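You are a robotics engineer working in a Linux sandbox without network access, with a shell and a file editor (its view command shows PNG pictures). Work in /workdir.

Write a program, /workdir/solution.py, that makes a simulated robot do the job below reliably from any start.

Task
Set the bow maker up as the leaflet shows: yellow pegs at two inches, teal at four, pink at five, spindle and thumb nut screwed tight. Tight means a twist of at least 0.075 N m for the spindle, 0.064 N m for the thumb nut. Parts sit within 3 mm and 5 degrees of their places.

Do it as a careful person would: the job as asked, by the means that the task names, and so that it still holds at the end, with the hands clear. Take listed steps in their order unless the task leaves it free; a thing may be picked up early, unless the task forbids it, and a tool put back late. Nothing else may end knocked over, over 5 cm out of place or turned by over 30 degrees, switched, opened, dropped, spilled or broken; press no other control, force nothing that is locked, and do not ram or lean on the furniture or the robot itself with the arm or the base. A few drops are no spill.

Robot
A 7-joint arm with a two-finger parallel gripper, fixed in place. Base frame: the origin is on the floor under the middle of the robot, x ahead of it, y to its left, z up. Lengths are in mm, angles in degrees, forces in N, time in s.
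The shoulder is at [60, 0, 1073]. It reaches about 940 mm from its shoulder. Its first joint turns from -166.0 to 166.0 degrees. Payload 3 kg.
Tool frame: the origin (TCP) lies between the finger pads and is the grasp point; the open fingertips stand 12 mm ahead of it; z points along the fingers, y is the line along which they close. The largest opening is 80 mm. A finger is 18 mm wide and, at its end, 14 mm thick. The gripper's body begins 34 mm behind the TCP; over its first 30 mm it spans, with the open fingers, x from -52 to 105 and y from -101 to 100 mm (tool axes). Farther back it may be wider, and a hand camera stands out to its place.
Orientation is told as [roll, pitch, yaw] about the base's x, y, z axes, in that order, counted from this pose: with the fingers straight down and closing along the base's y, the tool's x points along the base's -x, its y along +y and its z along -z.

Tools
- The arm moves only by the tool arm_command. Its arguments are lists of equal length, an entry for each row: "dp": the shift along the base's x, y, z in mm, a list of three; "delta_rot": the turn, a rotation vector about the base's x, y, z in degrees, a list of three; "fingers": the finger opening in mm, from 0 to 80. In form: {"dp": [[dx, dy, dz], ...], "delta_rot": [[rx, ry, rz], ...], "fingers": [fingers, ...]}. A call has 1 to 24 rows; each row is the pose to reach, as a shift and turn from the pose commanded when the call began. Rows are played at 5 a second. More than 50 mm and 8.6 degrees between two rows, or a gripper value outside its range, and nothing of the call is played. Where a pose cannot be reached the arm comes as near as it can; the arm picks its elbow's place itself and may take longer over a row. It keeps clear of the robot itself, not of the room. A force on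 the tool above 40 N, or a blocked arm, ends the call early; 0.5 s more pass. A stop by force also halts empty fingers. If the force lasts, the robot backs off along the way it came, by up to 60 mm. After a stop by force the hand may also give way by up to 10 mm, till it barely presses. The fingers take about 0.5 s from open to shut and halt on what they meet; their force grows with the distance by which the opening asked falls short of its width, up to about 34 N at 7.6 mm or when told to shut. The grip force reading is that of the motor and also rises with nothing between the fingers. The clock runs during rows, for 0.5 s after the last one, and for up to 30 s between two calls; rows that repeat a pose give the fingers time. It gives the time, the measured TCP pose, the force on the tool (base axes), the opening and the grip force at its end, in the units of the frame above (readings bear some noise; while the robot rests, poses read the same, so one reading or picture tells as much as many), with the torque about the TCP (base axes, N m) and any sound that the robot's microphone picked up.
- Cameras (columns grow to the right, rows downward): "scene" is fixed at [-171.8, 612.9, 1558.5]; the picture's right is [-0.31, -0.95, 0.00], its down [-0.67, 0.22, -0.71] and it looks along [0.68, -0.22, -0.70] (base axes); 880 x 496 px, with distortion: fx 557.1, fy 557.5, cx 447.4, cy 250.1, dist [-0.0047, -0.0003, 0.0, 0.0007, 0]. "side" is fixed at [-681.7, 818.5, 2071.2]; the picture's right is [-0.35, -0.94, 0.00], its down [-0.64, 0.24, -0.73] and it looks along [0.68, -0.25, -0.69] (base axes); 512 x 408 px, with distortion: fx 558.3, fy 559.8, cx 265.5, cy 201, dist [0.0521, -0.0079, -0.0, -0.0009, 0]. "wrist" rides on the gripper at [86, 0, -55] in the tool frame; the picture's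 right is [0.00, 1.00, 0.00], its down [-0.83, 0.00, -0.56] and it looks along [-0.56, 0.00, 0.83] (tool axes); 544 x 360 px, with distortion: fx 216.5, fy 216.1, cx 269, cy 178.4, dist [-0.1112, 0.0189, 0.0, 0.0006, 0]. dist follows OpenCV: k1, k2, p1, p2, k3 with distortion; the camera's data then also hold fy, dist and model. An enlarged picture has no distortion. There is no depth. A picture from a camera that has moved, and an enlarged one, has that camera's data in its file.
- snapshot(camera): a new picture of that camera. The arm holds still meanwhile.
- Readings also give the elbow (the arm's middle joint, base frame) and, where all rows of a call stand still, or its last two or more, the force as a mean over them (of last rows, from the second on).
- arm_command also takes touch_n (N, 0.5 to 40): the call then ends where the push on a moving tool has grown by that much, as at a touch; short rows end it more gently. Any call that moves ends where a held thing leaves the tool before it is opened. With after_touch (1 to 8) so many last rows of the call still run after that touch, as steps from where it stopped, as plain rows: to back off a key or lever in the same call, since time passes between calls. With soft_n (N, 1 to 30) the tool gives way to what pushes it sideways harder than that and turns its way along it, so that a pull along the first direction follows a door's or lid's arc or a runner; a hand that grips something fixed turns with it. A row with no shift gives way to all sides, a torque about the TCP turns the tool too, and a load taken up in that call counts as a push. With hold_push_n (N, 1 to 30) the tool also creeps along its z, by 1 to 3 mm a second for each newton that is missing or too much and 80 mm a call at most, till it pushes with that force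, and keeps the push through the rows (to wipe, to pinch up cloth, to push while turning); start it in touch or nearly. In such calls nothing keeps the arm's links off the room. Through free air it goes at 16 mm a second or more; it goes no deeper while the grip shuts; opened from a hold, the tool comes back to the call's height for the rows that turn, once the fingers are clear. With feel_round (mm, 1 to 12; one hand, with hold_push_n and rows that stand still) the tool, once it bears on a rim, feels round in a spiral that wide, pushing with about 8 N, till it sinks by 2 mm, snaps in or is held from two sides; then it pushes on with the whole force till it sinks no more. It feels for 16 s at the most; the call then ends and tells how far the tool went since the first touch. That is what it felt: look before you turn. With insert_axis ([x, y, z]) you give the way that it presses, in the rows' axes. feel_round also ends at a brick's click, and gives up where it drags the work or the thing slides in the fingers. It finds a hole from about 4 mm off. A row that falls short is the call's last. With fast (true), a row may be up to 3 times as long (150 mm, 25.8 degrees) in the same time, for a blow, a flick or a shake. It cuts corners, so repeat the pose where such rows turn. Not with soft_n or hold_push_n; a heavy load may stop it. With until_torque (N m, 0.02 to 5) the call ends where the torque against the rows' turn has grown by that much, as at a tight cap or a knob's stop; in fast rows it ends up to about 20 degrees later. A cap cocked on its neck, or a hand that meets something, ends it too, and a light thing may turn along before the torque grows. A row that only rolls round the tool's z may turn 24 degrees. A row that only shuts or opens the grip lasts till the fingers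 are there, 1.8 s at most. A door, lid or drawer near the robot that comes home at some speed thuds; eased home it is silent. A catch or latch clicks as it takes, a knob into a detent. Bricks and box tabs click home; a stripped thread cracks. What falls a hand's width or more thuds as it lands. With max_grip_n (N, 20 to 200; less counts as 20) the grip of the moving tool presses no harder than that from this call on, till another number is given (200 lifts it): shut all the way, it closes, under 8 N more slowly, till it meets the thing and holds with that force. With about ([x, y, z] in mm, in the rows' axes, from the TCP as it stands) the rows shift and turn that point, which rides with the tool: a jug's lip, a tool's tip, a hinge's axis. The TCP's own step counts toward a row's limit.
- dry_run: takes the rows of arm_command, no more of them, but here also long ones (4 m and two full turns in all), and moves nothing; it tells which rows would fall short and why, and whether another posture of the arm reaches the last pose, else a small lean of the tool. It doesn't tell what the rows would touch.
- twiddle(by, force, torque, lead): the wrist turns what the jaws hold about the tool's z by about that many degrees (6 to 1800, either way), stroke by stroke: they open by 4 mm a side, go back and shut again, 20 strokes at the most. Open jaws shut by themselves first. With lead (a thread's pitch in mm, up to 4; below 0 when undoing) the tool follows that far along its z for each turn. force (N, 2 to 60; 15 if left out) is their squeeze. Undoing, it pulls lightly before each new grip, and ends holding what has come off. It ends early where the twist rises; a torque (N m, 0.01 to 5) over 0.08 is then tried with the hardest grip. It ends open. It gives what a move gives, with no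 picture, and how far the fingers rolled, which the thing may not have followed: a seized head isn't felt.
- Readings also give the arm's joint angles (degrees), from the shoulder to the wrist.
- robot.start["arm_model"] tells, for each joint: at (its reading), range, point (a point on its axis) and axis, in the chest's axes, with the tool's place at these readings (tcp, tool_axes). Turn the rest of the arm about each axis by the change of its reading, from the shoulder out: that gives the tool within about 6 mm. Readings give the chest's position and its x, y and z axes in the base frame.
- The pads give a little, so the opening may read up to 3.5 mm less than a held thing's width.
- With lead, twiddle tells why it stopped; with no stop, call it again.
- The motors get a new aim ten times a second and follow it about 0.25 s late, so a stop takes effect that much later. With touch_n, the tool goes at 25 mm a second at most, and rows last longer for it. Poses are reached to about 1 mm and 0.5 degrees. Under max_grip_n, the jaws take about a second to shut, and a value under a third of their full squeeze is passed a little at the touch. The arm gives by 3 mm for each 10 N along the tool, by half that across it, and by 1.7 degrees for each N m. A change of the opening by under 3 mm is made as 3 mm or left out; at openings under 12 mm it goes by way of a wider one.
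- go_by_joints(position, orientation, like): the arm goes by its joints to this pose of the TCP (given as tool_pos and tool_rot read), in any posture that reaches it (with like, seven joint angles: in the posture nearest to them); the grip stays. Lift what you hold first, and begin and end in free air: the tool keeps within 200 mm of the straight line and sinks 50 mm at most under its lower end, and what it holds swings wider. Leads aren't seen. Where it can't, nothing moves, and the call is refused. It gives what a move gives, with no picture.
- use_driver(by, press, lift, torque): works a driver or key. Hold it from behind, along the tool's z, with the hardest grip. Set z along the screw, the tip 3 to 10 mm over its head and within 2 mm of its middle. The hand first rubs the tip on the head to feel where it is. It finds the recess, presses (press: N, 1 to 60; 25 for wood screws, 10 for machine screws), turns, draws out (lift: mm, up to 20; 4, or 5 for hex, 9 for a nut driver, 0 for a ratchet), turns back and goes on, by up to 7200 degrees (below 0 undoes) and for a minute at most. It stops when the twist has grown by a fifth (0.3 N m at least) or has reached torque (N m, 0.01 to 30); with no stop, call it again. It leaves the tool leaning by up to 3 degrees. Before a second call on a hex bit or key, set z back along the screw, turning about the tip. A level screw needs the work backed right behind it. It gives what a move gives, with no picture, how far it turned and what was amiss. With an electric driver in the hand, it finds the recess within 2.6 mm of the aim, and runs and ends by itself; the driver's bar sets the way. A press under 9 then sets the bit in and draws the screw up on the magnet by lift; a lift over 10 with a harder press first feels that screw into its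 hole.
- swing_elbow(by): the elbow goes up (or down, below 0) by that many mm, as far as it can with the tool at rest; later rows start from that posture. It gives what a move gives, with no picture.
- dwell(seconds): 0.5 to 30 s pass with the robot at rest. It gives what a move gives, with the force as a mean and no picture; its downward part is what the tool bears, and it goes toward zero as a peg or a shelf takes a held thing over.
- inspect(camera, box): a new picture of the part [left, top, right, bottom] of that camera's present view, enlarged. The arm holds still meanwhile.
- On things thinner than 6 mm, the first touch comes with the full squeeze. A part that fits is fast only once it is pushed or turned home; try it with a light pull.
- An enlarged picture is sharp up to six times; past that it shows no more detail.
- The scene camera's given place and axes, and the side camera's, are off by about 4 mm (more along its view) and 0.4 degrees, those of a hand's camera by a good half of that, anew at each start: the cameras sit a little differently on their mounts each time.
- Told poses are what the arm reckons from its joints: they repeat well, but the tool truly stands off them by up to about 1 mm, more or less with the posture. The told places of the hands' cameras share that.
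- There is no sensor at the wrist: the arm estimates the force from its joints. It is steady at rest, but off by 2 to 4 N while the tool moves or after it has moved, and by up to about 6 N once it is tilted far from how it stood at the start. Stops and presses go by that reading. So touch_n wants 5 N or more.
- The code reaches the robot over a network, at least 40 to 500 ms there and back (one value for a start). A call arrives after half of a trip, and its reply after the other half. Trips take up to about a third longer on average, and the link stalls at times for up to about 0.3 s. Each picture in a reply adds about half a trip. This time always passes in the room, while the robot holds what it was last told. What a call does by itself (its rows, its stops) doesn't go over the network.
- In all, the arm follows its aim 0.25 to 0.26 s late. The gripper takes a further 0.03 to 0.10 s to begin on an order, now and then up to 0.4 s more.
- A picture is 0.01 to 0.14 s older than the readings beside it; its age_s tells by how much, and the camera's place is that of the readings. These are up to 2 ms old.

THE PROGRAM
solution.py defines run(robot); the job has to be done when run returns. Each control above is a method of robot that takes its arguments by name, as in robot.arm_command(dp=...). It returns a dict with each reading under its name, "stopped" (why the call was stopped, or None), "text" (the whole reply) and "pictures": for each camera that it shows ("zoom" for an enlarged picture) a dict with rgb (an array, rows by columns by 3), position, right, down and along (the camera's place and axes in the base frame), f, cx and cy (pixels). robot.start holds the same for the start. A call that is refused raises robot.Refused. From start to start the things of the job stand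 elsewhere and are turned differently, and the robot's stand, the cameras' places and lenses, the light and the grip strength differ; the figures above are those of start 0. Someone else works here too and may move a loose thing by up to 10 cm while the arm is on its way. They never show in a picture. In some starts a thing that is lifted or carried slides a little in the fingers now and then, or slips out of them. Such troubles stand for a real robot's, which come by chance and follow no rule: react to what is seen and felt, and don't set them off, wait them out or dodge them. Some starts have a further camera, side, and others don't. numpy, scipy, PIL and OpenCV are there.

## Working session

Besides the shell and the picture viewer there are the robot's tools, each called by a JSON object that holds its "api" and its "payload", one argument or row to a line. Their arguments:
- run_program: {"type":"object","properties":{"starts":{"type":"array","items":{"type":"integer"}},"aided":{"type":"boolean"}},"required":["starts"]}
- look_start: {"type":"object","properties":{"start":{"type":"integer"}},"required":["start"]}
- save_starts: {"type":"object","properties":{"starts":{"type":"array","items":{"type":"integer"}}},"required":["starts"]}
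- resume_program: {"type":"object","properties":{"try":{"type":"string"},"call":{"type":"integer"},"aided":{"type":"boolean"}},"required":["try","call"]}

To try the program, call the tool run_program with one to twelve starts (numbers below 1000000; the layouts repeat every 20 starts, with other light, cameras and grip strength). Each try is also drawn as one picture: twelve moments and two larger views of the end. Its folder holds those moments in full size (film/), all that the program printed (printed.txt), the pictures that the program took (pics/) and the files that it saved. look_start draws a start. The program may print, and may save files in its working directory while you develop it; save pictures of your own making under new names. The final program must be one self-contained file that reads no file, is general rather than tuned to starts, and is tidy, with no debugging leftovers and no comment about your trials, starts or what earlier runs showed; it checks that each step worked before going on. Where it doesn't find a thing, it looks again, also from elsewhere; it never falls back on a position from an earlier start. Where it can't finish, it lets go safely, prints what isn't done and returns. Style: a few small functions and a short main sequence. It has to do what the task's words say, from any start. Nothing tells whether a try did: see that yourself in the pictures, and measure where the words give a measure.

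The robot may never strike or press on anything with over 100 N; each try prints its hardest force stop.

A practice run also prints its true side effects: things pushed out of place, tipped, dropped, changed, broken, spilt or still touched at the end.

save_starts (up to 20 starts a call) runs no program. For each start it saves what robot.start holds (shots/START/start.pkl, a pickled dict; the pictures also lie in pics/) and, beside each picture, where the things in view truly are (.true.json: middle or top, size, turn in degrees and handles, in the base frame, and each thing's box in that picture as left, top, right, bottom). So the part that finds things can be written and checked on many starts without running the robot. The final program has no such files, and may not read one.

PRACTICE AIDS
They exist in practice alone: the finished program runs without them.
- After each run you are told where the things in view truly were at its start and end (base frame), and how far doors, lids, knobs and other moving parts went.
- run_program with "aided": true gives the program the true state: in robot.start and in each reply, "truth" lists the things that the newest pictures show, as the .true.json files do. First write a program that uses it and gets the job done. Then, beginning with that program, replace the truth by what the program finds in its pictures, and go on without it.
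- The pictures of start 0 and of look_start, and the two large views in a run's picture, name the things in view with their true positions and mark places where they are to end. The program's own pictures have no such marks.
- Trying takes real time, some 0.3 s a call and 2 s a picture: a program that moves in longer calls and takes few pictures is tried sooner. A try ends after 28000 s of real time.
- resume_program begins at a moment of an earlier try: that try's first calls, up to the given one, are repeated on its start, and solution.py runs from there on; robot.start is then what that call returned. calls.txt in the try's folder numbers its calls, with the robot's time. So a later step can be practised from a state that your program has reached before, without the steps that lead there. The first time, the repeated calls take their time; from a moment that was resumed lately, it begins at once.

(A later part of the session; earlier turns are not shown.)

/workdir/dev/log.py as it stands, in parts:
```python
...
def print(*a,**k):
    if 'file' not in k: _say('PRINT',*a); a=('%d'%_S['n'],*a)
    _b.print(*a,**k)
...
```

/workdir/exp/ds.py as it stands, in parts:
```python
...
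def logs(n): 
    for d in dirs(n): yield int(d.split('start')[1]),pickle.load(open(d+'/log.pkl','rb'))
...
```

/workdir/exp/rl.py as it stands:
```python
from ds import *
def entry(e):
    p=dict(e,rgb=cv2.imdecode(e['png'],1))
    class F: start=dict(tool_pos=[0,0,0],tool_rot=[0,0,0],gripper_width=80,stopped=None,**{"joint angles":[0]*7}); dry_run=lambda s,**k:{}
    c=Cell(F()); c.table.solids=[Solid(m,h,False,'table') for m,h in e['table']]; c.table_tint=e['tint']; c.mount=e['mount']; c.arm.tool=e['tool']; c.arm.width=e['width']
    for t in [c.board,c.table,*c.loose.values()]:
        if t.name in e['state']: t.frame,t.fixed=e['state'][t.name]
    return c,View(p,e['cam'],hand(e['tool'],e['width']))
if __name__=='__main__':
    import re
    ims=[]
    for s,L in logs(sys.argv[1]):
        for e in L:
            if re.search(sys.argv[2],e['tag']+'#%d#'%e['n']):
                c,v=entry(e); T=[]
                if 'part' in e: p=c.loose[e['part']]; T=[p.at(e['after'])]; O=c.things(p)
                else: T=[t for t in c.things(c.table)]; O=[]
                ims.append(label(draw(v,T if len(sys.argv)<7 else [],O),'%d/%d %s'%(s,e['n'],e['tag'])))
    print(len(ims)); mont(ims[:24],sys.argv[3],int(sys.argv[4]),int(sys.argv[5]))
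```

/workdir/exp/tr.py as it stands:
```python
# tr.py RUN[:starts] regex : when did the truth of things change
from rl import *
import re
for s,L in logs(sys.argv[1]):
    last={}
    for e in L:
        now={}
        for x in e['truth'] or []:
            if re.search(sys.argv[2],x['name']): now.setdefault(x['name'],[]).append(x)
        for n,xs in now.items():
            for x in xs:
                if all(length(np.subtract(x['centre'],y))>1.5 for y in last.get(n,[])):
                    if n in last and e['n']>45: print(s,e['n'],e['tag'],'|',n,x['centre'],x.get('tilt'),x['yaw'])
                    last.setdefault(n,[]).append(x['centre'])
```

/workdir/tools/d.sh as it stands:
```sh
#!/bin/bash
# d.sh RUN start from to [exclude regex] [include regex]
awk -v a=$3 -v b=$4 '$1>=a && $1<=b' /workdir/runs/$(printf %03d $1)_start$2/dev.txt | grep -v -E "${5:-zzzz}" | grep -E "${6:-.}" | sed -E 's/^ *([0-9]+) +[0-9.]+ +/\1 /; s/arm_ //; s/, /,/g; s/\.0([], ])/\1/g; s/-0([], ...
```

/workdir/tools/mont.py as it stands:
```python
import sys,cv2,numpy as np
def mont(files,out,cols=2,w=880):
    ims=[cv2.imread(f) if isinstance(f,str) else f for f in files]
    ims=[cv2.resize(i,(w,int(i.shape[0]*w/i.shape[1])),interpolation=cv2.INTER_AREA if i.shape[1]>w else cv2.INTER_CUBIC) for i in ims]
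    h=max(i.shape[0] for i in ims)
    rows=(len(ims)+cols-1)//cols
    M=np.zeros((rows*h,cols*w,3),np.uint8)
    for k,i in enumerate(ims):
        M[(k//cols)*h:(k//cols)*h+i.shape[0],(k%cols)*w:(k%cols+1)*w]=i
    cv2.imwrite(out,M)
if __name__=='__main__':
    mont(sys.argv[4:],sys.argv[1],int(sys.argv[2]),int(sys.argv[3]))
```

View /workdir/v/a.png

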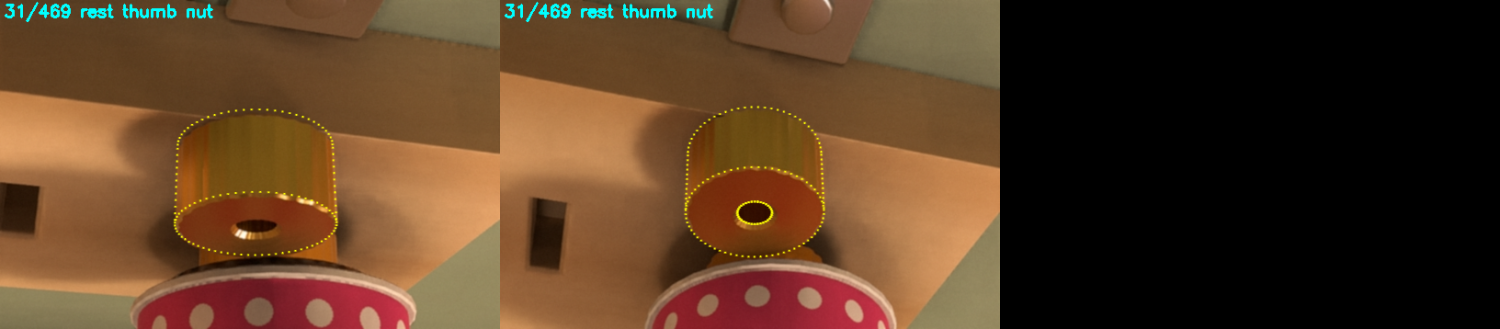

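```bash
cd /workdir/exp && python3 tr.py 24:36 'peg' | cut -c1-160 | tail -12; cd ..; W=200 tools/d.sh 24 36 1112 1145; cd exp; python3 rl.py 24:36 'peg#11(1|2|3)' ../v/a.png 4 400
```

```text
36 938 hand right teal peg | loop peg [551.0, 305.0, 806.0] 0 -97.0
36 950 place right teal peg | loop peg [551.0, 306.0, 777.0] 0 -97.0
36 986 survey | loop peg [456.0, 225.0, 746.0] 90 60.0
36 1014 hand left pink peg | loop peg [389.0, 468.0, 806.0] 1 75.0
36 1026 place left pink peg | loop peg [389.0, 467.0, 777.0] 0 74.0
36 1060 survey | loop peg [585.0, 309.0, 768.0] 90 -51.0
36 1099 survey | loop peg [564.0, 325.0, 768.0] 90 -3.0
36 1127 hand right pink peg | loop peg [684.0, 393.0, 746.0] 90 74.0
36 1127 hand right pink peg | loop peg [577.0, 285.0, 835.0] 89 -108.0
36 1127 hand right pink peg | loop peg [644.0, 396.0, 746.0] 90 -159.0
36 1133 hand right pink peg | loop peg [537.0, 316.0, 835.0] 88 -153.0
36 1156 survey | loop peg [398.0, 257.0, 746.0] 90 -150.0
1112 PLAN right pink peg final SKEW 40 cost 32 grip [11.3,0,24] 35/-24 > 54/-79 7.7s
1114 approach/travel/travel 13 [541.6,277.2,876.3] [-0.1,-34.7,47.5] err [0.7,0,0.3] F [0.7,1.5,0.4] w 80 j7 -76.8
1117 approach 3 [540.8,277.7,825.5] [0.2,-35.1,47.3] err [-0.1,0.5,-0.5] F [0.7,0.8,0.9] w 43.9 j7 -79.7
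1118 MEASURE rest right pink peg d [-0.6,0.6,0] [0,0,-0.5] q [0.9] 0.93 # 5 vs truth [-1.5,0.1,1.7]
1119 take 2 [545.7,284.2,813.9] [-0.2,-35.4,47.6] err [0,-0.1,0.2] F [1,1.5,1] w 43.9 j7 -79.7
1120 take/feel 11 [560.8,300.6,781.2] [0,-34.9,47.3] err [-0.5,-0.5,0.2] F [1.1,1.3,1.3] w 43.9 j7 -79.8
1121 take/shut 2 [554.4,309,781.2] [1.3,-34.8,46.9] err [-6.4,8.4,0] F [-12.5,14.1,3.4] w 11.8 j7 -79.5
1122 take/lift/feel 12 [560.9,300.5,837.3] [-0.1,-34.8,47.1] err [6.5,-8.5,0.1] F [1,0.1,0.7] w 11.7 j7 -80.2
1124 put/travel/travel 2 [561,301.1,850.4] [-0.1,-34.8,47.1] err [0.1,0.6,-0.2] F [0.6,0.5,0.8] w 11.7 j7 -79.8
1125 put/travel/travel 20 [578.8,284.4,851.1] [0.2,55.1,-14.6] err [-0.3,-0.2,0.5] F [-2.8,-0.9,-0.6] w 11.7 j7 26.3
1126 put/travel/travel 3 [579.9,284.8,830.2] [0.2,55.5,-15.2] err [0.8,0.2,-0.4] F [-3.8,-1.1,-1.4] w 11.7 j7 26.1
1127 MEASURE hand right pink peg d [0,0,0] [0,0,0] q [0.17] 0.48 # 5 vs truth [-8.3,2.9,-27.7]
1127 PRINT the right pink peg is not where it should be
1128 PLAN right pink peg stand  cost 3.7 grip [11.5,0,22.9] 55/-79 > 55/-121 0.8s
1130 set_aside/put/travel/travel 6 [579.1,284.9,890.2] [0.2,55.5,-15.2] err [-0.8,0.1,0] F [-3.2,-0.1,-1.4] w 11.7 j7 28.2
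1131 set_aside/put/travel/travel 13 [538.4,312.9,890.2] [-0.3,55,-60.2] err [0.6,-0.6,0] F [-1.2,-0.5,-1.1] w 11.7 j7 40.3
1132 set_aside/put/travel/travel 5 [537.7,313.8,830.4] [-0.3,55,-60.1] err [-0.1,0.3,-0.2] F [-1.8,1.3,0.5] w 11.7 j7 35.4
1133 MEASURE hand right pink peg d [0,0,0] [0,0,0] q [0.2] 0.45 # 1 vs truth [-5.1,7.7,-27.6]
1133 PRINT the right pink peg is not where it should be
1136 travel/travel 3 [537.7,313.9,850.6] [-0.3,55.1,-60.1] err [0,0.1,0.2] F [-1.9,-0.2,-0.1] w 11.7 j7 37
1137 travel/travel 12 [398.9,254,854.3] [-0.3,55,-60.1] err [-0.3,-0.3,-0.3] F [-1.3,0.7,0.1] w 11.7 j7 26
1138 let_go/feel 22 [399.1,254.6,767.5] [-0.3,55.1,-60.1] err [0.2,0.6,0.5] F [-0.6,1.1,-0.1] w 11.7 j7 16.3
1139 let_go/feel 22 [398.9,253.6,756.9] [-0.2,55,-60.1] err [0,-0.4,77.2] F [-1.3,1.2,3.5] w 11.7 j7 15.2  STOP touch@4 
1140 let_go/open 1 [399.1,253.6,756.9] [-0.3,55,-60.1] err [0.2,0,0] F [-1.3,0.9,0] w 43.6 j7 15.3
1141 let_go/back_off 4 [421.4,214.4,788.2] [-0.3,55,-60.2] err [-0.4,-0.3,-0.2] F [-1.6,0.7,0.9] w 43.6 j7 18.1
1143 withdraw/travel/travel 22 [357.3,268,1073.2] [-0.1,-0.2,42.1] err [0.4,0,0.2] F [-0.4,0.3,-1.2] w 43.6 j7 -4.5
1145 survey/travel/travel 10 [166,547.3,1003.4] [0.2,0.2,45] err [-1,0.3,-0.3] F [-0.8,-1,-0.9] w 43.6 j7 37.6
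4
```

View /workdir/v/a.png

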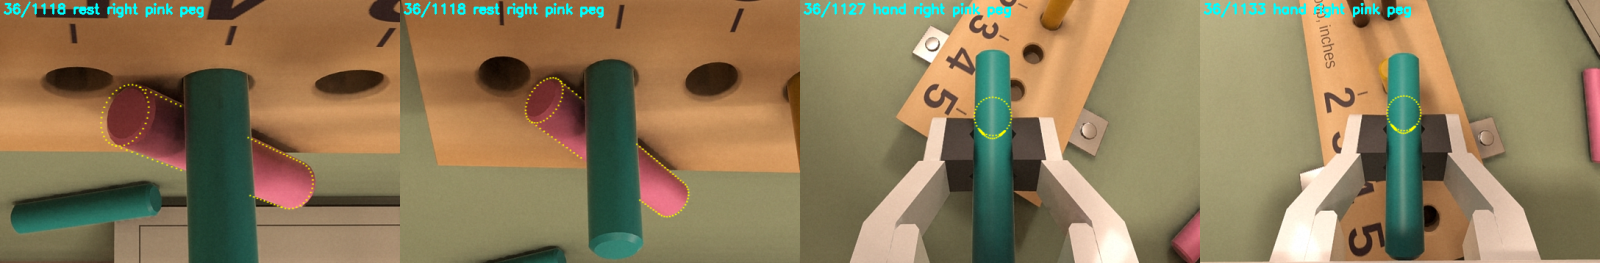

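```bash
cd /workdir && for s in 32 33 35 38; do echo == $s; W=130 tools/d.sh 24 $s 0 9000 'final  cost [0-4]|SEAT.*True' 'PRINT|STOCK|PLAN|SEAT|over 40|above 40' | sed 's/ cost / c/; s/PRINT //; s/PLAN //; s/STOCK //'; done
```

```text
== 32
52 spindle bed END c9.5 grip [-19.4,0,0] 16/-29 > 7/-15 8.3s
65 DROP spindle [-216,36,46]
94 {'spindle': ([-319,38,-8],'off 1 tilt 98/98')} 45s
101 spindle bed  c7.3 grip [7.3,0,50] 8/-26 > 8/51 8.6s
124 spindle stand  c9.6 grip [-10.2,0,50] 39/-116 > 58/38 26.7s
139 DROP spindle [29,-23,45]
168 {'spindle': ([44,30,15],'off 2 tilt 118/118')} 30s
175 spindle bed  c7.1 grip [7.7,0,0] 3/122 > 16/37 12.1s
199 spindle stand  c12.1 grip [-11.2,0,50] 50/-117 > 48/40 26.5s
208 the arm stopped short: stopped in row 8: the force on the tool passed its limit at 40 N (the readings are from after the
210 the arm stopped short: stopped in row 2: the arm was blocked (hand on something outside); the commanded pose is now the 
238 {'spindle': ([284,-123,-8],'off 1 tilt 98/98')} 29s
239 spindle stand  c10.6 grip [-11.2,0,50] 49/-119 > 48/40 23.0s
323 DROP cork washer [-241,-9,112]
352 {'cork washer': ([-281,8,-20],'off 1 tilt 0/180')} 15s
402 DROP reel [-141,-150,94]
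431 {'reel': ([-140,-140,-2],'off 0 tilt 0/0')} 22s
448 the reel slipped out of the fingers
477 {'reel': ([-140,-139,-2],'off 1 tilt 0/0')} 24s
525 DROP wooden disc [-164,-39,82]
== 33
51 spindle bed END c8.3 grip [-19.4,0,0] 7/-89 > 7/-44 7.4s
74 spindle stand  c10.8 grip [-11.2,0,50] 50/-114 > 48/90 52.7s
87 DROP spindle [-8,-133,91]
116 {'spindle': ([7,-136,-8],'off 2 tilt 98/98')} 30s
117 spindle stand  c10.8 grip [-11.2,0,50] 49/-111 > 48/90 25.3s
131 DROP spindle [-37,-82,57]
160 {'spindle': ([-21,-28,14],'off 1 tilt 98/98')} 34s
161 spindle stand SKEW 40 c28.2 grip [-11.3,0,56] 41/16 > 55/32 13.8s
170 the fingers missed the spindle
200 {'spindle': ([28,-6,14],'off 1 tilt 98/98')} 33s
201 spindle stand  c14.5 grip [-11.2,0,50] 49/19 > 48/90 33.0s
315 DROP reel [-155,-76,121]
344 {'reel': ([-155,-118,6],'off 1 tilt 90/90')} 19s
356 the fingers missed the reel
385 {'reel': ([-154,-118,6],'off 1 tilt 90/90')} 23s
433 DROP wooden disc [-351,-79,60]
463 {'wooden disc': ([-354,-82,-17],'off 0 tilt 0/0')} 14s
473 the fingers missed the wooden disc
502 {'wooden disc': ([-275,-100,-17],'off 1 tilt 0/0')} 15s
546 DROP thumb nut [81,-105,48]
575 {'thumb nut': ([87,-110,-15],'off 1 tilt 0/0')} 17s
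633 DROP ribbon guide [-345,89,118]
662 {'ribbon guide': ([-368,72,-3],'off 1 tilt 90/90')} 29s
669 ribbon guide bed  c11.5 grip [-10.3,0,35] 0/18 > 0/-97 8.4s
736 DROP far dowel [131,12,81]
765 {'far dowel': ([134,29,5],'off 2 tilt 90/90')} 20s
808 DROP near dowel [238,36,81]
837 {'near dowel': ([240,37,37],'off 1 tilt 0/0')} 20s
883 DROP left yellow peg [-51,0,118]
912 {'left yellow peg': ([-27,12,6],'off 1 tilt 90/90')} 14s
919 left yellow peg bed  c11.9 grip [10,0,0] 24/-1 > 24/34 22.5s
986 DROP right yellow peg [251,-58,123]
1016 {'right yellow peg': ([257,-36,0],'off 1 tilt 90/90'),'right teal peg': ([246,-61,17],'off 3 tilt 8/11'),'right pink pe
1023 right yellow peg bed  c11.2 grip [-10.2,0,24] 31/39 > 31/31 13.5s
1092 DROP left teal peg [-60,-16,148]
1121 {'left teal peg': ([-39,-81,-5],'off 1 tilt 68/112')} 12s
1128 left teal peg bed  c4.8 grip [10,0,18] 3/-30 > 24/37 43.1s
1195 DROP right teal peg [180,-34,58]
1224 {'right teal peg': ([179,-3,-16],'off 1 tilt 90/90')} 10s
1231 right teal peg bed END c12 grip [-7.3,-5,0] 0/-83 > 0/-45 7.7s
1254 right teal peg final  c8.2 grip [-10.2,0,18] 41/29 > 48/34 10.3s
1296 DROP left pink peg [273,-98,52]
1325 {'left pink peg': ([273,-98,13],'off 1 tilt 0/0')} 11s
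1376 DROP right pink peg [127,0,44]
1405 {'right pink peg': ([295,167,-16],'off 1 tilt 90/90')} 10s
1411 there is no room to move the right pink peg
1440 {'right pink peg': ([295,168,-16],'off 2 tilt 90/90')} 10s
1446 there is no room to move the right pink peg
1450 LOST right pink peg
1452 The bow maker is set up.
1452 JUDGE [238.2,90] [('right pink peg',[236.2,0.3,-30.7],90)]
== 35
50 spindle bed  c4.6 grip [5,0,24] 8/-21 > 8/-107 4.4s
73 spindle stand  c14.1 grip [-11.2,0,50] 50/55 > 48/34 61.6s
110 DROP spindle [5,-2,48]
139 {'spindle': ([1,-11,14],'off 1 tilt 98/97')} 38s
140 spindle stand  c14.9 grip [-11.2,0,38] 49/61 > 48/34 38.6s
178 DROP spindle [-174,-5,49]
209 {'spindle': ([-170,-6,15],'off 2 tilt 0/0')} 34s
315 wooden disc final  c6.7 grip [0,0,11.5] 15/-44 > 15/-47 0.9s
359 DROP thumb nut [-64,-101,108]
388 {'thumb nut': ([-53,-99,-15],'off 1 tilt 0/0')} 17s
446 DROP ribbon guide [-175,-7,159]
475 {'ribbon guide': ([-106,3,3],'off 1 tilt 90/90')} 37s
512 the ribbon guide is not where it should be
541 {'ribbon guide': ([-159,-2,36],'off 3 tilt 8/39')} 33s
547 the ribbon guide is not where it should be
575 {'ribbon guide': ([-159,-2,36],'off 3 tilt 8/39')} 30s
581 the ribbon guide is not where it should be
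609 {'ribbon guide': ([-159,-2,36],'off 3 tilt 8/39')} 33s
615 the ribbon guide is not where it should be
643 {'ribbon guide': ([-159,-2,36],'off 3 tilt 8/39')} 32s
649 the ribbon guide is not where it should be
677 {'ribbon guide': ([-159,-2,36],'off 3 tilt 9/39')} 29s
683 the ribbon guide is not where it should be
688 LOST ribbon guide
689 far dowel final  c6.6 grip [0,0,42] 30/-66 > 30/-96 3.0s
701 DROP far dowel [218,85,82]
730 {'far dowel': ([220,84,37],'off 1 tilt 0/1')} 20s
731 far dowel final  c7.6 grip [0,0,42] 29/113 > 29/8 4.4s
760 near dowel final  c8.1 grip [0,0,42] 29/-46 > 30/-26 3.4s
836 DROP right yellow peg [120,23,59]
865 {'right yellow peg': ([170,4,0],'off 4 tilt 90/96')} 15s
872 right yellow peg bed  c11.7 grip [-9.2,0,0] 14/30 > 14/-129 11.9s
880 the hand met something on its way to the right yellow peg
909 {'right yellow peg': ([170,3,0],'off 4 tilt 90/96')} 14s
916 right yellow peg bed  c12.8 grip [-9.2,0,0] 14/30 > 14/-129 11.3s
939 there is no room to move the right yellow peg
945 there is no room to move the right yellow peg
977 {'right yellow peg': ([23,-140,-16],'off 1 tilt 90/90')} 12s
1025 DROP left teal peg [-35,-27,148]
1054 {'left teal peg': ([-38,13,6],'off 1 tilt 90/90')} 13s
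1061 left teal peg bed  c9.5 grip [-9.2,0,24] 15/-34 > 14/-127 12.4s
1128 DROP right teal peg [193,0,58]
1158 {'right teal peg': ([194,0,13],'off 1 tilt 0/0')} 12s
1203 DROP left pink peg [-37,-41,147]
1232 {'left pink peg': ([-56,-20,6],'off 1 tilt 90/90')} 12s
1233 left pink peg stand SKEW 40 c29.2 grip [11.3,0,24] 35/-25 > 54/-115 10.7s
1242 the fingers missed the left pink peg
1271 {'left pink peg': ([-67,-4,6],'off 1 tilt 90/90')} 11s
1278 left pink peg bed  c9.1 grip [-8.3,0,9] 0/14 > 0/44 10.3s
1300 left pink peg stand  c10.5 grip [-10.2,0,24] 41/-118 > 48/41 30.8s
1392 The bow maker is set up.
1392 JUDGE [11.4,39] [('ribbon guide',[2.6,4.7,10],39)]
== 38
52 spindle bed  c7.4 grip [-9.2,0,50] 22/69 > 22/31 5.6s
67 DROP spindle [-196,-88,46]
84 {'spindle block': ([-373,-65,-14],'')} 3s
96 {'spindle': ([-368,-161,-8],'off 0 tilt 98/98'),'ribbon guide': ([-369,-65,23],'off 4 tilt 0/0'),'cork washer': ([-392,-1
103 spindle bed END c10.9 grip [-19.4,-5,0] 7/-35 > 7/134 11.4s
116 DROP spindle [-220,-139,26]
146 {'spindle': ([-260,-134,-8],'off 1 tilt 98/98'),'ribbon guide': ([-372,-64,23],'off 1 tilt 0/0')} 30s
153 spindle bed  c5 grip [-7.3,0,50] 7/-6 > 7/69 12.3s
178 spindle stand  c12.2 grip [-10.2,0,50] 40/56 > 58/44 41.2s
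193 the arm stopped short: out of reach
202 spindle stand  c13.3 grip [-10.2,0,49.9] 51/49 > 58/-117 0.8s
245 {'spindle': ([-128,-2,6],'off 1 tilt 0/0')} 31s
302 DROP cork washer [-288,-49,110]
331 {'cork washer': ([-292,-52,-20],'off 1 tilt 0/0')} 12s
379 DROP reel [133,-127,122]
408 {'reel': ([144,-129,-2],'off 1 tilt 0/0')} 24s
459 DROP wooden disc [-99,-152,8]
488 {'wooden disc': ([-98,-153,-17],'off 1 tilt 0/0')} 14s
576 DROP ribbon guide [-287,-41,159]
605 {'ribbon guide': ([-315,-95,-19],'off 1 tilt 90/90')} 28s
612 ribbon guide PUSH [29.2,6.8,0]  c2 grip [-10.5,1,63.6] 0/-38 > 0/-35 13.9s
631 ribbon guide PUSH [29.9,1.8,0]  c3 grip [-10.3,-4,63.3] 0/-46 > 0/-43 8.4s
649 there is no room to move the ribbon guide
678 {'ribbon guide': ([-300,-55,-19],'off 1 tilt 90/90')} 31s
685 ribbon guide PUSH [56.8,40.9,0]  c2.6 grip [-10.5,0,61] 0/3 > 0/8 11.3s
705 ribbon guide PUSH [24.2,17.8,0]  c2.1 grip [-12.7,1,61.8] 17/-10 > 17/-8 13.6s
723 there is no room to move the ribbon guide
727 LOST ribbon guide
741 DROP far dowel [0,10,83]
770 {'far dowel': ([-39,-13,5],'off 1 tilt 90/90')} 19s
800 SEAT far dowel False [0.1,-0.5,11.5] 0.5
830 DROP near dowel [0,-10,157]
859 {'near dowel': ([1,-11,39],'off 11 tilt 0/1')} 20s
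865 SEAT near dowel False [0,-0.2,10.3] 0.7
893 DROP left yellow peg [239,33,109]
922 {'left yellow peg': ([349,179,-16],'off 2 tilt 90/90')} 13s
929 left yellow peg bed END c12.4 grip [-7.3,8,0] 30/131 > 0/100 11.8s
973 the arm stopped short: out of reach
981 left yellow peg bed  c2.4 grip [-10.9,0,17.3] 48/-69 > 42/-87 1.3s
995 the arm stopped short: out of reach
998 row 1 steps farther than a row can; nothing moved
1000 it found no way there; nothing moved
1032 {'left yellow peg': ([-319,35,-16],'off 2 tilt 90/90')} 12s
1039 left yellow peg bed  c7.9 grip [-7.3,0,24] 0/-60 > 0/-131 11.4s
1104 DROP right yellow peg [202,124,59]
1133 {'right yellow peg': ([203,123,13],'off 1 tilt 0/0')} 13s
1179 DROP left teal peg [-60,15,123]
1208 {'left teal peg': ([-78,126,-16],'off 1 tilt 90/90')} 12s
1215 left teal peg bed SKEW 58 c20.8 grip [8.3,0,18] 0/-50 > 0/-101 13.7s
1237 there is no room to move the left teal peg
1243 there is no room to move the left teal peg
1282 the arm stopped short: out of reach
1299 {'leaflet': ([-51,183,-22],'')} 7s
1311 {'left teal peg': ([203,-140,-16],'off 1 tilt 90/90')} 10s
1355 DROP right teal peg [167,53,58]
1385 {'right teal peg': ([105,47,-16],'off 6 tilt 90/81')} 11s
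1392 right teal peg PUSH [28.3,-9.9,0]  c3.9 grip [-9.8,11,-49.1] 17/-41 > 17/-39 4.4s
1410 there is no room to move the right teal peg
1439 {'right teal peg': ([105,47,-16],'off 6 tilt 90/81')} 11s
1446 right teal peg PUSH [28.4,-9.7,0]  c4.9 grip [-9.8,-11,49.1] 17/-41 > 17/-39 4.4s
1452 this is not the right teal peg
1481 {'right teal peg': ([105,47,-16],'off 6 tilt 90/81')} 11s
1488 right teal peg PUSH [28.3,-9.8,0]  c5.9 grip [-9.8,11,-49.1] 17/-41 > 17/-39 4.5s
1506 there is no room to move the right teal peg
1535 {'right teal peg': ([106,45,-11],'off 1 tilt 76/81')} 11s
1541 there is no room to move the right teal peg
1545 LOST right teal peg
1560 DROP left pink peg [184,28,148]
1589 {'left pink peg': ([189,33,0],'off 1 tilt 90/90')} 11s
1590 left pink peg stand  c30.4 grip [11.2,0,0] 32/91 > 58/101 52.0s
1662 DROP right pink peg [150,16,58]
1691 {'right pink peg': ([349,-33,-16],'off 1 tilt 90/90')} 10s
1698 right pink peg bed  c3.1 grip [-7.3,0,18] 0/-15 > 0/8 57.7s
1721 right pink peg final  c8 grip [-10.2,0,18] 42/0 > 48/46 5.8s
1753 The bow maker is set up.
1753 JUDGE [138.9,90] [('ribbon guide',[-62,116.5,-43.5],90),('right teal peg',[34.8,29.3,-25.5],81)]
```

```bash
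cd /workdir && W=190 tools/d.sh 24 32 199 213; echo; W=190 tools/d.sh 24 36 197 215; echo;  W=190 tools/d.sh 24 36 316 324;  W=190 tools/d.sh 24 36 360 366; W=190 tools/d.sh 24 36 404 409
```

```text
199 PLAN spindle stand  cost 12.1 grip [-11.2,0,50] 50/-117 > 48/40 26.5s
204 approach/travel/travel 4 [734.5,36.3,925.2] [0,18.4,89.9] err [0.2,-0.4,0.4] F [2.4,-1.2,-0.5] w 37.1 j7 -74.7
205 approach/travel/travel 6 [642,186.9,924.1] [0,18.3,89.8] err [0.1,0.6,-0.7] F [2,-1.2,0.7] w 37.1 j7 -57.9
206 approach/travel/travel 22 [642.3,186.1,925.3] [23.9,13.8,-26.1] err [0.4,-0.4,0.7] F [0.3,-0.8,1.2] w 37.1 j7 11.6
207 approach/travel/travel 12 [641.4,186.2,924] [0.1,50.2,-87.8] err [-0.5,-0.1,-0.8] F [-0.7,-1.3,1.4] w 37.1 j7 49.9
208 approach/travel/travel 8 [735.7,-69.1,925] [0.1,50.2,-87.7] err [-2.4,4.7,0.2] F [0.2,-2.1,1.4] w 37.1 j7 48.2  STOP stopped in row 8: the force on the tool passed its limit at 40 N (the
208 PRINT the arm stopped short: stopped in row 8: the force on the tool passed its limit at 40 N (the readings are from after the stop); the commanded pose is now the measured one
209 let_go/open 1 [735.8,-69.6,925] [0.1,50.1,-87.8] err [0.1,-0.5,0] F [0.2,-2.2,1.5] w 37.1 j7 48.2
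210 let_go/back_off 4 [725.3,-60.1,926.2] [-0.4,50.5,-87.9] err [-12,51.7,-34.1] F [0.1,0,1.5] w 37.1 j7 47.7  STOP stopped in row 2: the arm was blocked (hand on something outside); the com
210 PRINT the arm stopped short: stopped in row 2: the arm was blocked (hand on something outside); the commanded pose is now the measured one
212 withdraw/travel/travel 22 [425,180.2,1067] [2.1,-0.8,23.7] err [0.4,-0.7,0.4] F [1,-1.4,0.2] w 37.1 j7 -0.4
213 withdraw/travel/travel 2 [410.9,192.2,1073.2] [0.1,0,28.5] err [-0.1,0.3,0.2] F [2.3,-1.1,0.6] w 37.1 j7 -1.6

197 take/feel 11 [119.2,522.3,759] [0.3,39.9,-156.3] err [0.1,0.1,-0.3] F [0.6,0.1,0.1] w 22.2 j7 -33.1
198 take/shut 2 [119.3,522.2,759] [0.3,40,-156.3] err [0.1,-0.1,0] F [0.8,0,0.1] w 10.9 j7 -33
199 take/lift/feel 3 [119.6,522.3,773.2] [0.3,39.8,-156.3] err [0.3,0.1,0.2] F [1,-0.3,-1.5] w 10.9 j7 -34.9
201 put/travel/travel 7 [119.5,522,858.2] [0.3,39.9,-156.3] err [-0.1,-0.3,0] F [1.9,0.2,-2.6] w 10.9 j7 -46.7
202 put/travel/travel 22 [413.8,374.5,858.4] [-34.2,-30.2,143] err [-0.3,0.1,0.2] F [-0.1,0.9,-0.5] w 10.9 j7 31.9
203 put/travel/travel 10 [486.2,337.9,857.5] [-20,-49.4,125.1] err [-48.4,23.9,-0.7] F [-1.2,0.2,-1.1] w 10.9 j7 58.6    out of reach,approached as far as the arm can: row 6 (row 6: joint 5,
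204 put/travel/travel 5 [487.2,337.1,856.7] [-19.3,-49.7,124.1] err [-47.4,23.1,-1.5] F [-1.3,0.4,-1.2] w 10.9 j7 58.8    out of reach,approached as far as the arm can: row 1 (row 1: joint 5
204 PRINT the arm stopped short: out of reach
205 dry_run short row 2,3,4 (row 2: joint 5,6 at its end (1 is at the shoulder); short by 100 mm and 14 degrees; another posture of
207 dry_run short row 2,3,4 (row 2: joint 5,6 at its end (1 is at the shoulder); short by 53 mm and 14 degrees; another posture of
209 dry_run short row 4 (row 4: joint 5,6 at its end (1 is at the shoulder); short by 28 mm and 1 degrees; another posture of the arm
211 PLAN spindle stand  cost 13.2 grip [-9.9,0,49.8] 52/48 > 58/16 0.8s
214 set_aside/put/travel/travel 2 [487,337.3,862.4] [-19.4,-49.7,124.2] err [-0.2,0.2,-0.1] F [-1.6,0.7,-1.3] w 10.9 j7 58.9
215 set_aside/put/travel/travel 10 [565.2,278,863.2] [0.1,-58.3,74.8] err [-0.2,-0.1,0.7] F [0.9,0.9,-0.7] w 10.9 j7 53.9

316 approach 3 [191.6,580.2,834.2] [-0.1,0.2,-138.3] err [0.1,-0.6,0.1] F [0.2,0.6,-1.3] w 54.4 j7 -126.9
317 MEASURE rest cork washer d [0.4,0.2,0] [0,0,0] q [0.77] 0.79 # 5 vs truth [-1.1,-1.1,1.7]
318 take 2 [192.2,581.6,818.9] [-0.1,0,-138.4] err [0.3,0.7,-0.2] F [0,0.8,-2.1] w 54.4 j7 -126.1
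319 take/feel 10 [191.5,580.4,779.2] [-0.1,0,-138.4] err [-0.4,-0.5,0.1] F [0.3,-0.4,-1.3] w 54.4 j7 -123.9
320 take/shut 2 [191.7,580.4,779.6] [-0.1,0,-138.4] err [0.2,0,0.4] F [0.1,-0.4,-0.6] w 41.9 j7 -123.9
321 take/lift/feel 5 [191.5,580.4,787.4] [0.1,-0.1,-138.4] err [-0.2,0,-14.2] F [-1.4,-0.4,-1] w 25.3 j7 -124.4  STOP stopped in row 2: the held thing left the tool; the commanded pose is no
322 take/lift/open 1 [191.7,580.5,787.6] [0.1,-0.1,-138.4] err [0.2,0.1,0.2] F [-1.2,-0.5,-1.1] w 53.4 j7 -124.4
322 PRINT the cork washer did not come up
323 let_go/open 1 [191.7,580.5,787.6] [0.1,-0.2,-138.4] err [0,0,0] F [-1.3,-0.5,-1.1] w 53.4 j7 -124.4
324 let_go/back_off 4 [191.2,580.6,842.3] [0.1,-0.2,-138.4] err [-0.6,-0.1,-0.3] F [-0.9,-0.6,-1.8] w 53.4 j7 -127
360 MEASURE rest cork washer d [0.1,0.1,0] [0,0,0] q [0.75] 0.77 # 6 vs truth [-0.9,-1,1.7]
361 take 2 [192,580.1,819.1] [0.2,0,-138.3] err [0.9,0.1,0] F [0.3,-0.9,-1.6] w 52.9 j7 -114.7
362 take/feel 11 [191.1,580.6,779.3] [0.2,0,-138.3] err [0,0.6,0.2] F [-1.2,-1.6,-1.3] w 52.9 j7 -112.6
363 take/shut 2 [191.3,580.4,779.5] [0.2,0,-138.3] err [0.2,-0.2,0.2] F [-1.1,-1.7,-0.9] w 41.9 j7 -112.6
364 take/lift/feel 5 [191.6,579.9,787.4] [0.2,-0.1,-138.4] err [0.3,-0.5,-14.1] F [-0.2,-1.5,-1.7] w 21.4 j7 -112.9  STOP stopped in row 3: the held thing left the tool; the commanded pose i
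365 take/lift/open 1 [191.3,579.7,787.4] [0.3,-0.1,-138.4] err [-0.3,-0.2,0] F [0,-1.5,-1.3] w 54.4 j7 -112.9
365 PRINT the cork washer did not come up
366 let_go/open 1 [191.3,579.7,787.5] [0.2,-0.1,-138.4] err [0,0,0.1] F [-0.1,-1.4,-1.3] w 54.4 j7 -112.9
404 take 2 [188.9,582.1,819.5] [0,0,-139.1] err [-0.1,-0.5,0.4] F [-0.3,-1.4,-0.5] w 52.9 j7 -105.3
405 take/feel 11 [189.7,582.5,778.8] [0,-0.1,-139.1] err [0.7,-0.1,-0.3] F [0.8,-0.5,-0.8] w 52.9 j7 -104.2
406 take/shut 2 [189.8,582.5,779] [0,0,-139.1] err [0.1,0,0.2] F [0.9,-0.5,-0.6] w 41.9 j7 -104.2
407 take/lift/feel 5 [189.7,582,800.9] [0,-0.1,-139.1] err [-0.1,-0.5,-0.1] F [0.3,-0.8,-1.5] w 41.9 j7 -104.9
```

```bash
cd /workdir/exp && cat > q1.py <<'E'
from rl import *
for s,L in logs('24:31,33,35,36,38'):
    seen=[]
    for e in L:
        m,h=e['table'][0]; t=tuple(np.round(np.r_[(m-h)[:2],(m+h)[:2]]).astype(int))
        if t not in seen: seen.append(t)
    print(s,np.min(seen,0),np.max(seen,0),len(seen))
E
python3 q1.py; cd ..; W=190 tools/d.sh 24 33 464 476;  W=190 tools/d.sh 24 33 345 357; ls runs/024_start32/film; ls runs | grep -E 'start(12|32)'
```

```text
31 [-540 -224  516  284] [-540 -216  516  288] 3
33 [-544 -216  512  284] [-536 -216  516  292] 7
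35 [-540 -216  512  288] [-540 -212  516  288] 3
36 [-540 -216  512  284] [-536 -212  516  288] 9
38 [-540 -216  512  284] [-540 -212  516  288] 5
464 PLAN wooden disc final  cost 4.4 grip [0,0,11.5] 0/-37 > 0/-37 2.6s
466 approach/travel/travel 6 [277.5,534.5,860.9] [-0.2,0.1,75.1] err [0.7,-0.2,-0.3] F [0.3,1,0.9] w 80 j7 1.5
469 approach 3 [276.6,534.6,811.7] [0,-0.3,75] err [-0.2,-0.1,0.5] F [0.1,0.2,0.4] w 48 j7 3.6
470 MEASURE rest wooden disc d [-0.1,0.3,0] [0,0,0] q [0.48] 0.48 # 0 vs truth [-43.3,68.1,-0.3]
471 take 2 [276.7,535,796.3] [0.1,0,75] err [0,-0.1,0.1] F [0.2,-1.4,1.2] w 48 j7 4.1
472 take/feel 11 [276.5,535.5,755.8] [0.1,0,75] err [-0.2,0.4,-0.4] F [-1,-0.7,1.9] w 48 j7 5.6
473 take/shut 2 [276.7,535.2,755.9] [0.1,0,75] err [0.2,-0.3,0.1] F [-0.8,-0.6,1.8] w 0 j7 5.6
473 PRINT the fingers missed the wooden disc
474 let_go/open 1 [276.7,535.2,755.9] [0.1,0,75] err [0,0,0] F [-1.1,-0.5,1.8] w 47.6 j7 5.6
475 let_go/back_off 4 [277.1,535.4,810.9] [0.1,0,75] err [0.3,0.2,0] F [-0.2,0.4,-0.9] w 47.6 j7 3.7
345 PLAN reel final  cost 13.6 grip [2.9,0,18] 32/-50 > 57/-98 27.3s
347 approach/travel/travel 8 [358,335.2,866.4] [-0.1,-32,44.2] err [-0.2,-0.4,-0.4] F [-1.3,0.2,0.2] w 80 j7 31.9
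350 approach 3 [359.3,335.1,824.9] [-0.3,-31.9,44.2] err [1.1,-0.5,8.1] F [-0.1,-0.1,0.5] w 65.2 j7 12.4    out of reach,approached as far as the arm can: row 2 (row 2: joint 6 at its end (1
351 approach 2 [357.8,336.2,821.4] [0.1,-31.6,44.1] err [-0.4,0.6,4.6] F [-0.1,-0.5,0.8] w 65.2 j7 8.3    out of reach,approached as far as the arm can: row 1 (row 1: joint 6 at its end (1 i
352 MEASURE rest reel d [-1.7,0.1,1.5] [-0.4,0.4,0.9] q [0.66] 0.79 # 5 vs truth [-2.6,-0.5,0.7]
353 take 2 [361.4,340.2,812.6] [0.3,-31.2,44.4] err [-1.5,-0.9,6.7] F [-0.4,-1,0.8] w 65.2 j7 5.1    out of reach,approached as far as the arm can: row 1 (row 1: joint 6 at its end (1 is at 
354 take 2 [362.8,341.3,809.5] [-0.1,-31,44.9] err [-0.1,0.2,3.6] F [-1.1,-0.4,1.2] w 65.2 j7 4.8    out of reach,approached as far as the arm can: row 1 (row 1: joint 6 at its end (1 is at 
355 take/feel 11 [366.8,344.1,803] [0,-31,44.8] err [-10.9,-11.7,31.2] F [-1.1,-0.1,1.5] w 65.2 j7 5    out of reach,approached as far as the arm can: row 3 (row 3: joint 6 at its end (1 is 
356 take/shut 2 [366.7,344.2,803] [0,-31,44.8] err [-0.1,0.1,0] F [-1,-0.2,1.4] w 0 j7 5
356 PRINT the fingers missed the reel
357 let_go/open 1 [366.7,344.2,803] [0,-31,44.8] err [0,0,0] F [-1.2,0,1.4] w 65.2 j7 5
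00_0s.png
01_29s.png
02_70s.png
03_135s.png
04_172s.png
05_297s.png
06_368s.png
07_555s.png
08_704s.png
09_1032s.png
10_1206s.png
11_1432s.png
012_start12
022_start12
024_start32
```

```bash
cd /workdir/exp && python3 rl.py 24:33 '#(46[6-9]|470)#' ../v/a.png 3 500; cd ..; python3 tools/mont.py v/b.png 2 760 runs/024_start32/film/07_555s.png shots/12/pics/000_scene.png; grep -E '^ *20[78] ' runs/024_start32/dev.txt | cut -c1-40
```

```text
3
 207  549.0    approach/travel/travel ar
 208  551.8    approach/travel/travel ar
 208  551.8 PRINT the arm stopped short:
```

View /workdir/v/a.png

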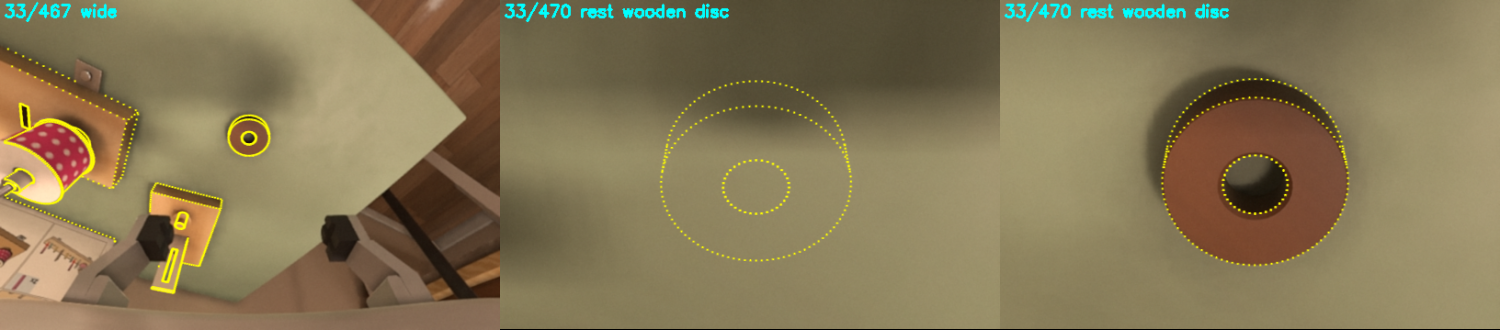

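View /workdir/v/b.png

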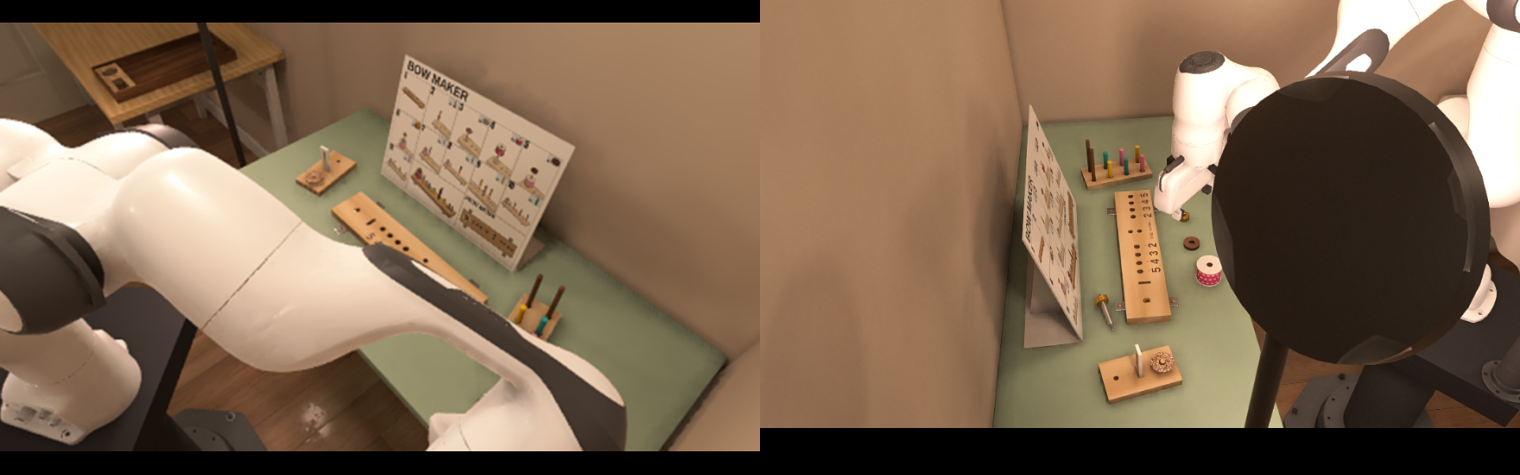

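```bash
cd /workdir && W=200 tools/d.sh 24 38 952 1003 'dry_run|take' | sed 's/out of reach,approached as far as the arm can/OOR/'; echo; W=200 tools/d.sh 24 38 1215 1290 'dry_run|survey' | sed 's/out of reach,approached as far as the arm can/OOR/' 
```

```text
952 put/open 1 [659.6,66.1,752.4] [0,-0.2,150.9] err [0.2,-0.3,-0.4] F [-0.7,-1.3,1.1] w 71 j7 -128.2
953 put/back_off 4 [659,65.8,806.8] [0.1,-0.2,150.9] err [-0.8,-0.2,-0.6] F [-1.8,-0.5,-1] w 71 j7 -130.1
954 MEASURE rest left yellow peg d [0.2,0.5,0] [0,0,-0.7] q [0.89] 0.9 # 7 vs truth [-0.3,0.5,-0.5]
955 PLAN left yellow peg final  cost 17.4 grip [-10.2,0,18] 42/-1 > 48/-68 14.1s
957 approach/travel/travel 19 [680,119.1,846.7] [-0.3,42.1,61.1] err [0.8,0.7,0.1] F [-1.3,-0.3,-1.2] w 71 j7 -33.6
960 approach 3 [679.3,117.8,796.3] [0.4,42.1,61.1] err [0.1,-0.6,-0.3] F [-2,0.1,-1.5] w 21.9 j7 -32.4
961 MEASURE rest left yellow peg d [0.6,-0.8,0] [0,0,-0.1] q [0.91] 0.91 # 0 vs truth [0.3,-0.3,-0.5]
969 put/travel/travel 14 [661.8,85.1,950] [0.3,42.5,61.2] err [0.3,0.2,-0.4] F [-1.1,-0.7,-1.8] w 10.5 j7 -37.6
970 put/travel/travel 22 [476.5,347.8,950.6] [-8.3,-31.9,38.1] err [0.4,-0.4,0.3] F [-1,-0.5,-0.3] w 10.5 j7 63.2
971 put/travel/travel 6 [433.1,408,950.1] [-0.2,-48.1,30.3] err [-0.9,0,-0.3] F [-1,-0.7,-1.6] w 10.5 j7 37.9
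972 put/travel/travel 10 [434.2,408.5,882.4] [-0.1,-48.1,29.7] err [0.2,0.5,59.6] F [-1.6,-0.2,-1] w 10.5 j7 44    OOR: row 5 (row 5: joint 6 at its end (1 is
973 put/travel/travel 5 [433.2,408.5,879.2] [-0.2,-48.1,29.7] err [-0.8,0.5,56.4] F [-1.1,-0.6,-1.1] w 10.5 j7 39.9    OOR: row 1 (row 1: joint 6 at its end (
973 PRINT the arm stopped short: out of reach
981 PLAN left yellow peg bed  cost 2.4 grip [-10.9,0,17.3] 48/-69 > 42/-87 1.3s
991 set_aside/put/travel/travel 6 [433.7,408.5,950] [-0.2,-47.5,29.8] err [0.5,0,-0.4] F [-0.9,-0.2,-1.1] w 10.5 j7 30.5
992 set_aside/put/travel/travel 11 [480.5,278.7,953.1] [-0.5,-47.7,29.9] err [0.2,1,2.7] F [-1.5,-0.1,-2.3] w 10.5 j7 7.9
993 set_aside/put/travel/travel 2 [480.5,278.8,953.1] [-0.5,-47.7,29.9] err [0.2,1.1,2.7] F [-1.5,-0.1,-2.3] w 10.5 j7 7.9    OOR: row 1 (row 1: joint 6 at it
994 set_aside/put/travel/travel 20 [480.4,278,951.1] [20.2,-25.6,7.3] err [0.1,0.3,0.7] F [-1.5,-0.4,-1.5] w 10.5 j7 118.8    OOR: row 6 (row 6: joint 6,7 at 
995 set_aside/put/travel/travel 15 [480.3,278,950.3] [20.5,-25.1,7.2] err [0,0.3,-0.1] F [-0.8,-0.7,-1.5] w 10.5 j7 119    OOR: row 1 (row 1: joint 6,7 at its
995 PRINT the arm stopped short: out of reach
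997 travel/travel 11 [392.8,256.4,848.7] [20.8,-25.1,6.9] err [0.2,-0.9,0.2] F [-1.2,-0.3,-1.6] w 10.5 j7 44.2
998 let_go/feel 22 [393.2,257.2,832.9] [20.7,-25,6.9] err [0.4,0.8,71.5] F [-1.2,-0.4,-1.1] w 10.5 j7 17.3    OOR: row 5 (row 5: joint 6 at its end (1 is at t
998 let_go/feel arm_command REFUSED row 1 steps farther than a row can; nothing moved
998 PRINT row 1 steps farther than a row can; nothing moved
1000 withdraw/travel/travel 18 [356.4,267.2,1073.3] [0.1,0.3,41.9] err [-0.9,-0.5,0.3] F [-1.1,-0.6,-1.3] w 10.5 j7 31.5
1000 withdraw go_by_joints REFUSED it found no way there; nothing moved
1000 PRINT it found no way there; nothing moved
1002 survey/travel/travel 22 [185.5,524.6,1007.3] [0,-0.2,44.5] err [1.6,0.6,-0.1] F [-1.7,-0.6,-1.9] w 10.5 j7 25.6
1003 survey/travel/travel 3 [167,547,1001] [-0.2,0.3,45.1] err [-1.2,-0.3,-0.5] F [-2,0.2,-0.7] w 10.5 j7 22.3

1215 PLAN left teal peg bed SKEW 58 cost 20.8 grip [8.3,0,18] 0/-50 > 0/-101 13.7s
1217 approach/travel/travel 8 [496.8,526,858.4] [0.1,-0.2,44.4] err [0.8,0.3,-0.4] F [-0.9,0.5,-1] w 79.9 j7 -10.1
1220 approach 3 [495.8,525.6,809.6] [0,0,44.4] err [-0.2,-0.1,0.8] F [-0.7,-1,-0.8] w 69.9 j7 -10.8
1221 MEASURE rest left teal peg d [0.2,0.3,0] [0,0,0] q [0.83] 0.87 # 5 vs truth [0.6,-0.2,-0.5]
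1222 take 2 [496,526.4,793] [0,0,44.4] err [-0.1,0.4,-0.8] F [-1.5,-0.4,-1.6] w 69.9 j7 -11
1223 take/feel 10 [496.5,525.7,754.5] [0,0,44.4] err [0.4,-0.3,0.7] F [-1.6,-0.8,0.1] w 69.9 j7 -12.2
1224 take/shut 2 [496.5,525.7,754.5] [0,0,44.4] err [0,0,0] F [-1.3,-0.6,0.2] w 10.5 j7 -12.2
1225 take/lift/feel 3 [496.4,525.6,768.1] [0,0,44.5] err [-0.1,-0.1,-0.4] F [-0.8,-0.5,-1.6] w 10.5 j7 -11.9
1227 put/travel/travel 11 [496.7,525.6,908.5] [0,0,44.4] err [0.3,0,0.4] F [-0.8,-0.9,-1.8] w 10.5 j7 -8.4
1228 put/travel/travel 22 [493.2,205.7,907.7] [-0.2,0.2,-26.5] err [-0.4,0.1,-0.4] F [-1.2,0.6,-1.7] w 10.5 j7 39.2
1229 put/travel/travel 4 [493.2,162.6,907.7] [0,-0.3,-36.4] err [0.1,0.6,-0.4] F [-1.1,-1,-1.1] w 10.5 j7 47.4
1230 put/travel/travel 11 [493.6,161.8,768.6] [-0.1,0.2,-36.4] err [0.5,-0.2,0.1] F [-1.2,-1.2,-1.7] w 10.5 j7 19.9
1231 MEASURE hand left teal peg d [-9.7,-0.2,-2.2] [-0.1,1.2,0.8] q [0.48] 0.96 # 8 vs truth [-2.2,1.2,1.7]
1231 AIM [-1.78,-1.78,0] 0.95
1237 PRINT there is no room to move the left teal peg
1243 PRINT there is no room to move the left teal peg
1245 travel/travel 6 [499.2,153.5,836.8] [0,0.2,-36.3] err [-0.4,-0.3,0.4] F [-1.9,-0.2,-2.1] w 10.5 j7 29.7
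1246 let_go/feel 22 [499.3,153.9,754.2] [0,0.1,-36.3] err [0.1,0.4,4.7] F [-0.7,-0.6,-0.5] w 10.5 j7 17.1  STOP touch@22 
1247 let_go/open 1 [499.3,153.9,754.2] [0,0.1,-36.3] err [0,0,0] F [-0.7,-0.6,-0.5] w 70.7 j7 17.1
1248 let_go/back_off 4 [498.8,153.2,808.9] [0,0.1,-36.3] err [-0.6,-0.6,-0.3] F [-1.8,-0.5,-1.3] w 70.7 j7 25.4
1250 withdraw/travel/travel 12 [357.2,267.3,1073.4] [0.2,-0.2,41.8] err [-0.1,-0.4,0.4] F [-1.1,-1.2,-1.7] w 70.7 j7 23
1282 PRINT the arm stopped short: out of reach
1283 let_go/open 1 [423.5,474.1,977.2] [0.2,-0.5,44.6] err [0,0,0.1] F [-1.7,0.3,-2.1] w 79.9 j7 47.1
1284 let_go/back_off 4 [423.4,474,1032] [0.2,-0.5,44.6] err [0.1,0.4,-0.2] F [-1.5,-1.2,-1.7] w 79.9 j7 45.7
1286 withdraw/travel/travel 7 [357.1,266.9,1073.1] [0,0.1,42.3] err [-0.2,-0.8,0.1] F [-1.9,0.7,-1.7] w 79.9 j7 46.9
1287 withdraw go_b 0 [357.5,268,1072.8] [-0.3,-0.1,42]  F [-2.1,-0.3,0.1] w 79.9 j7 -3.3
```

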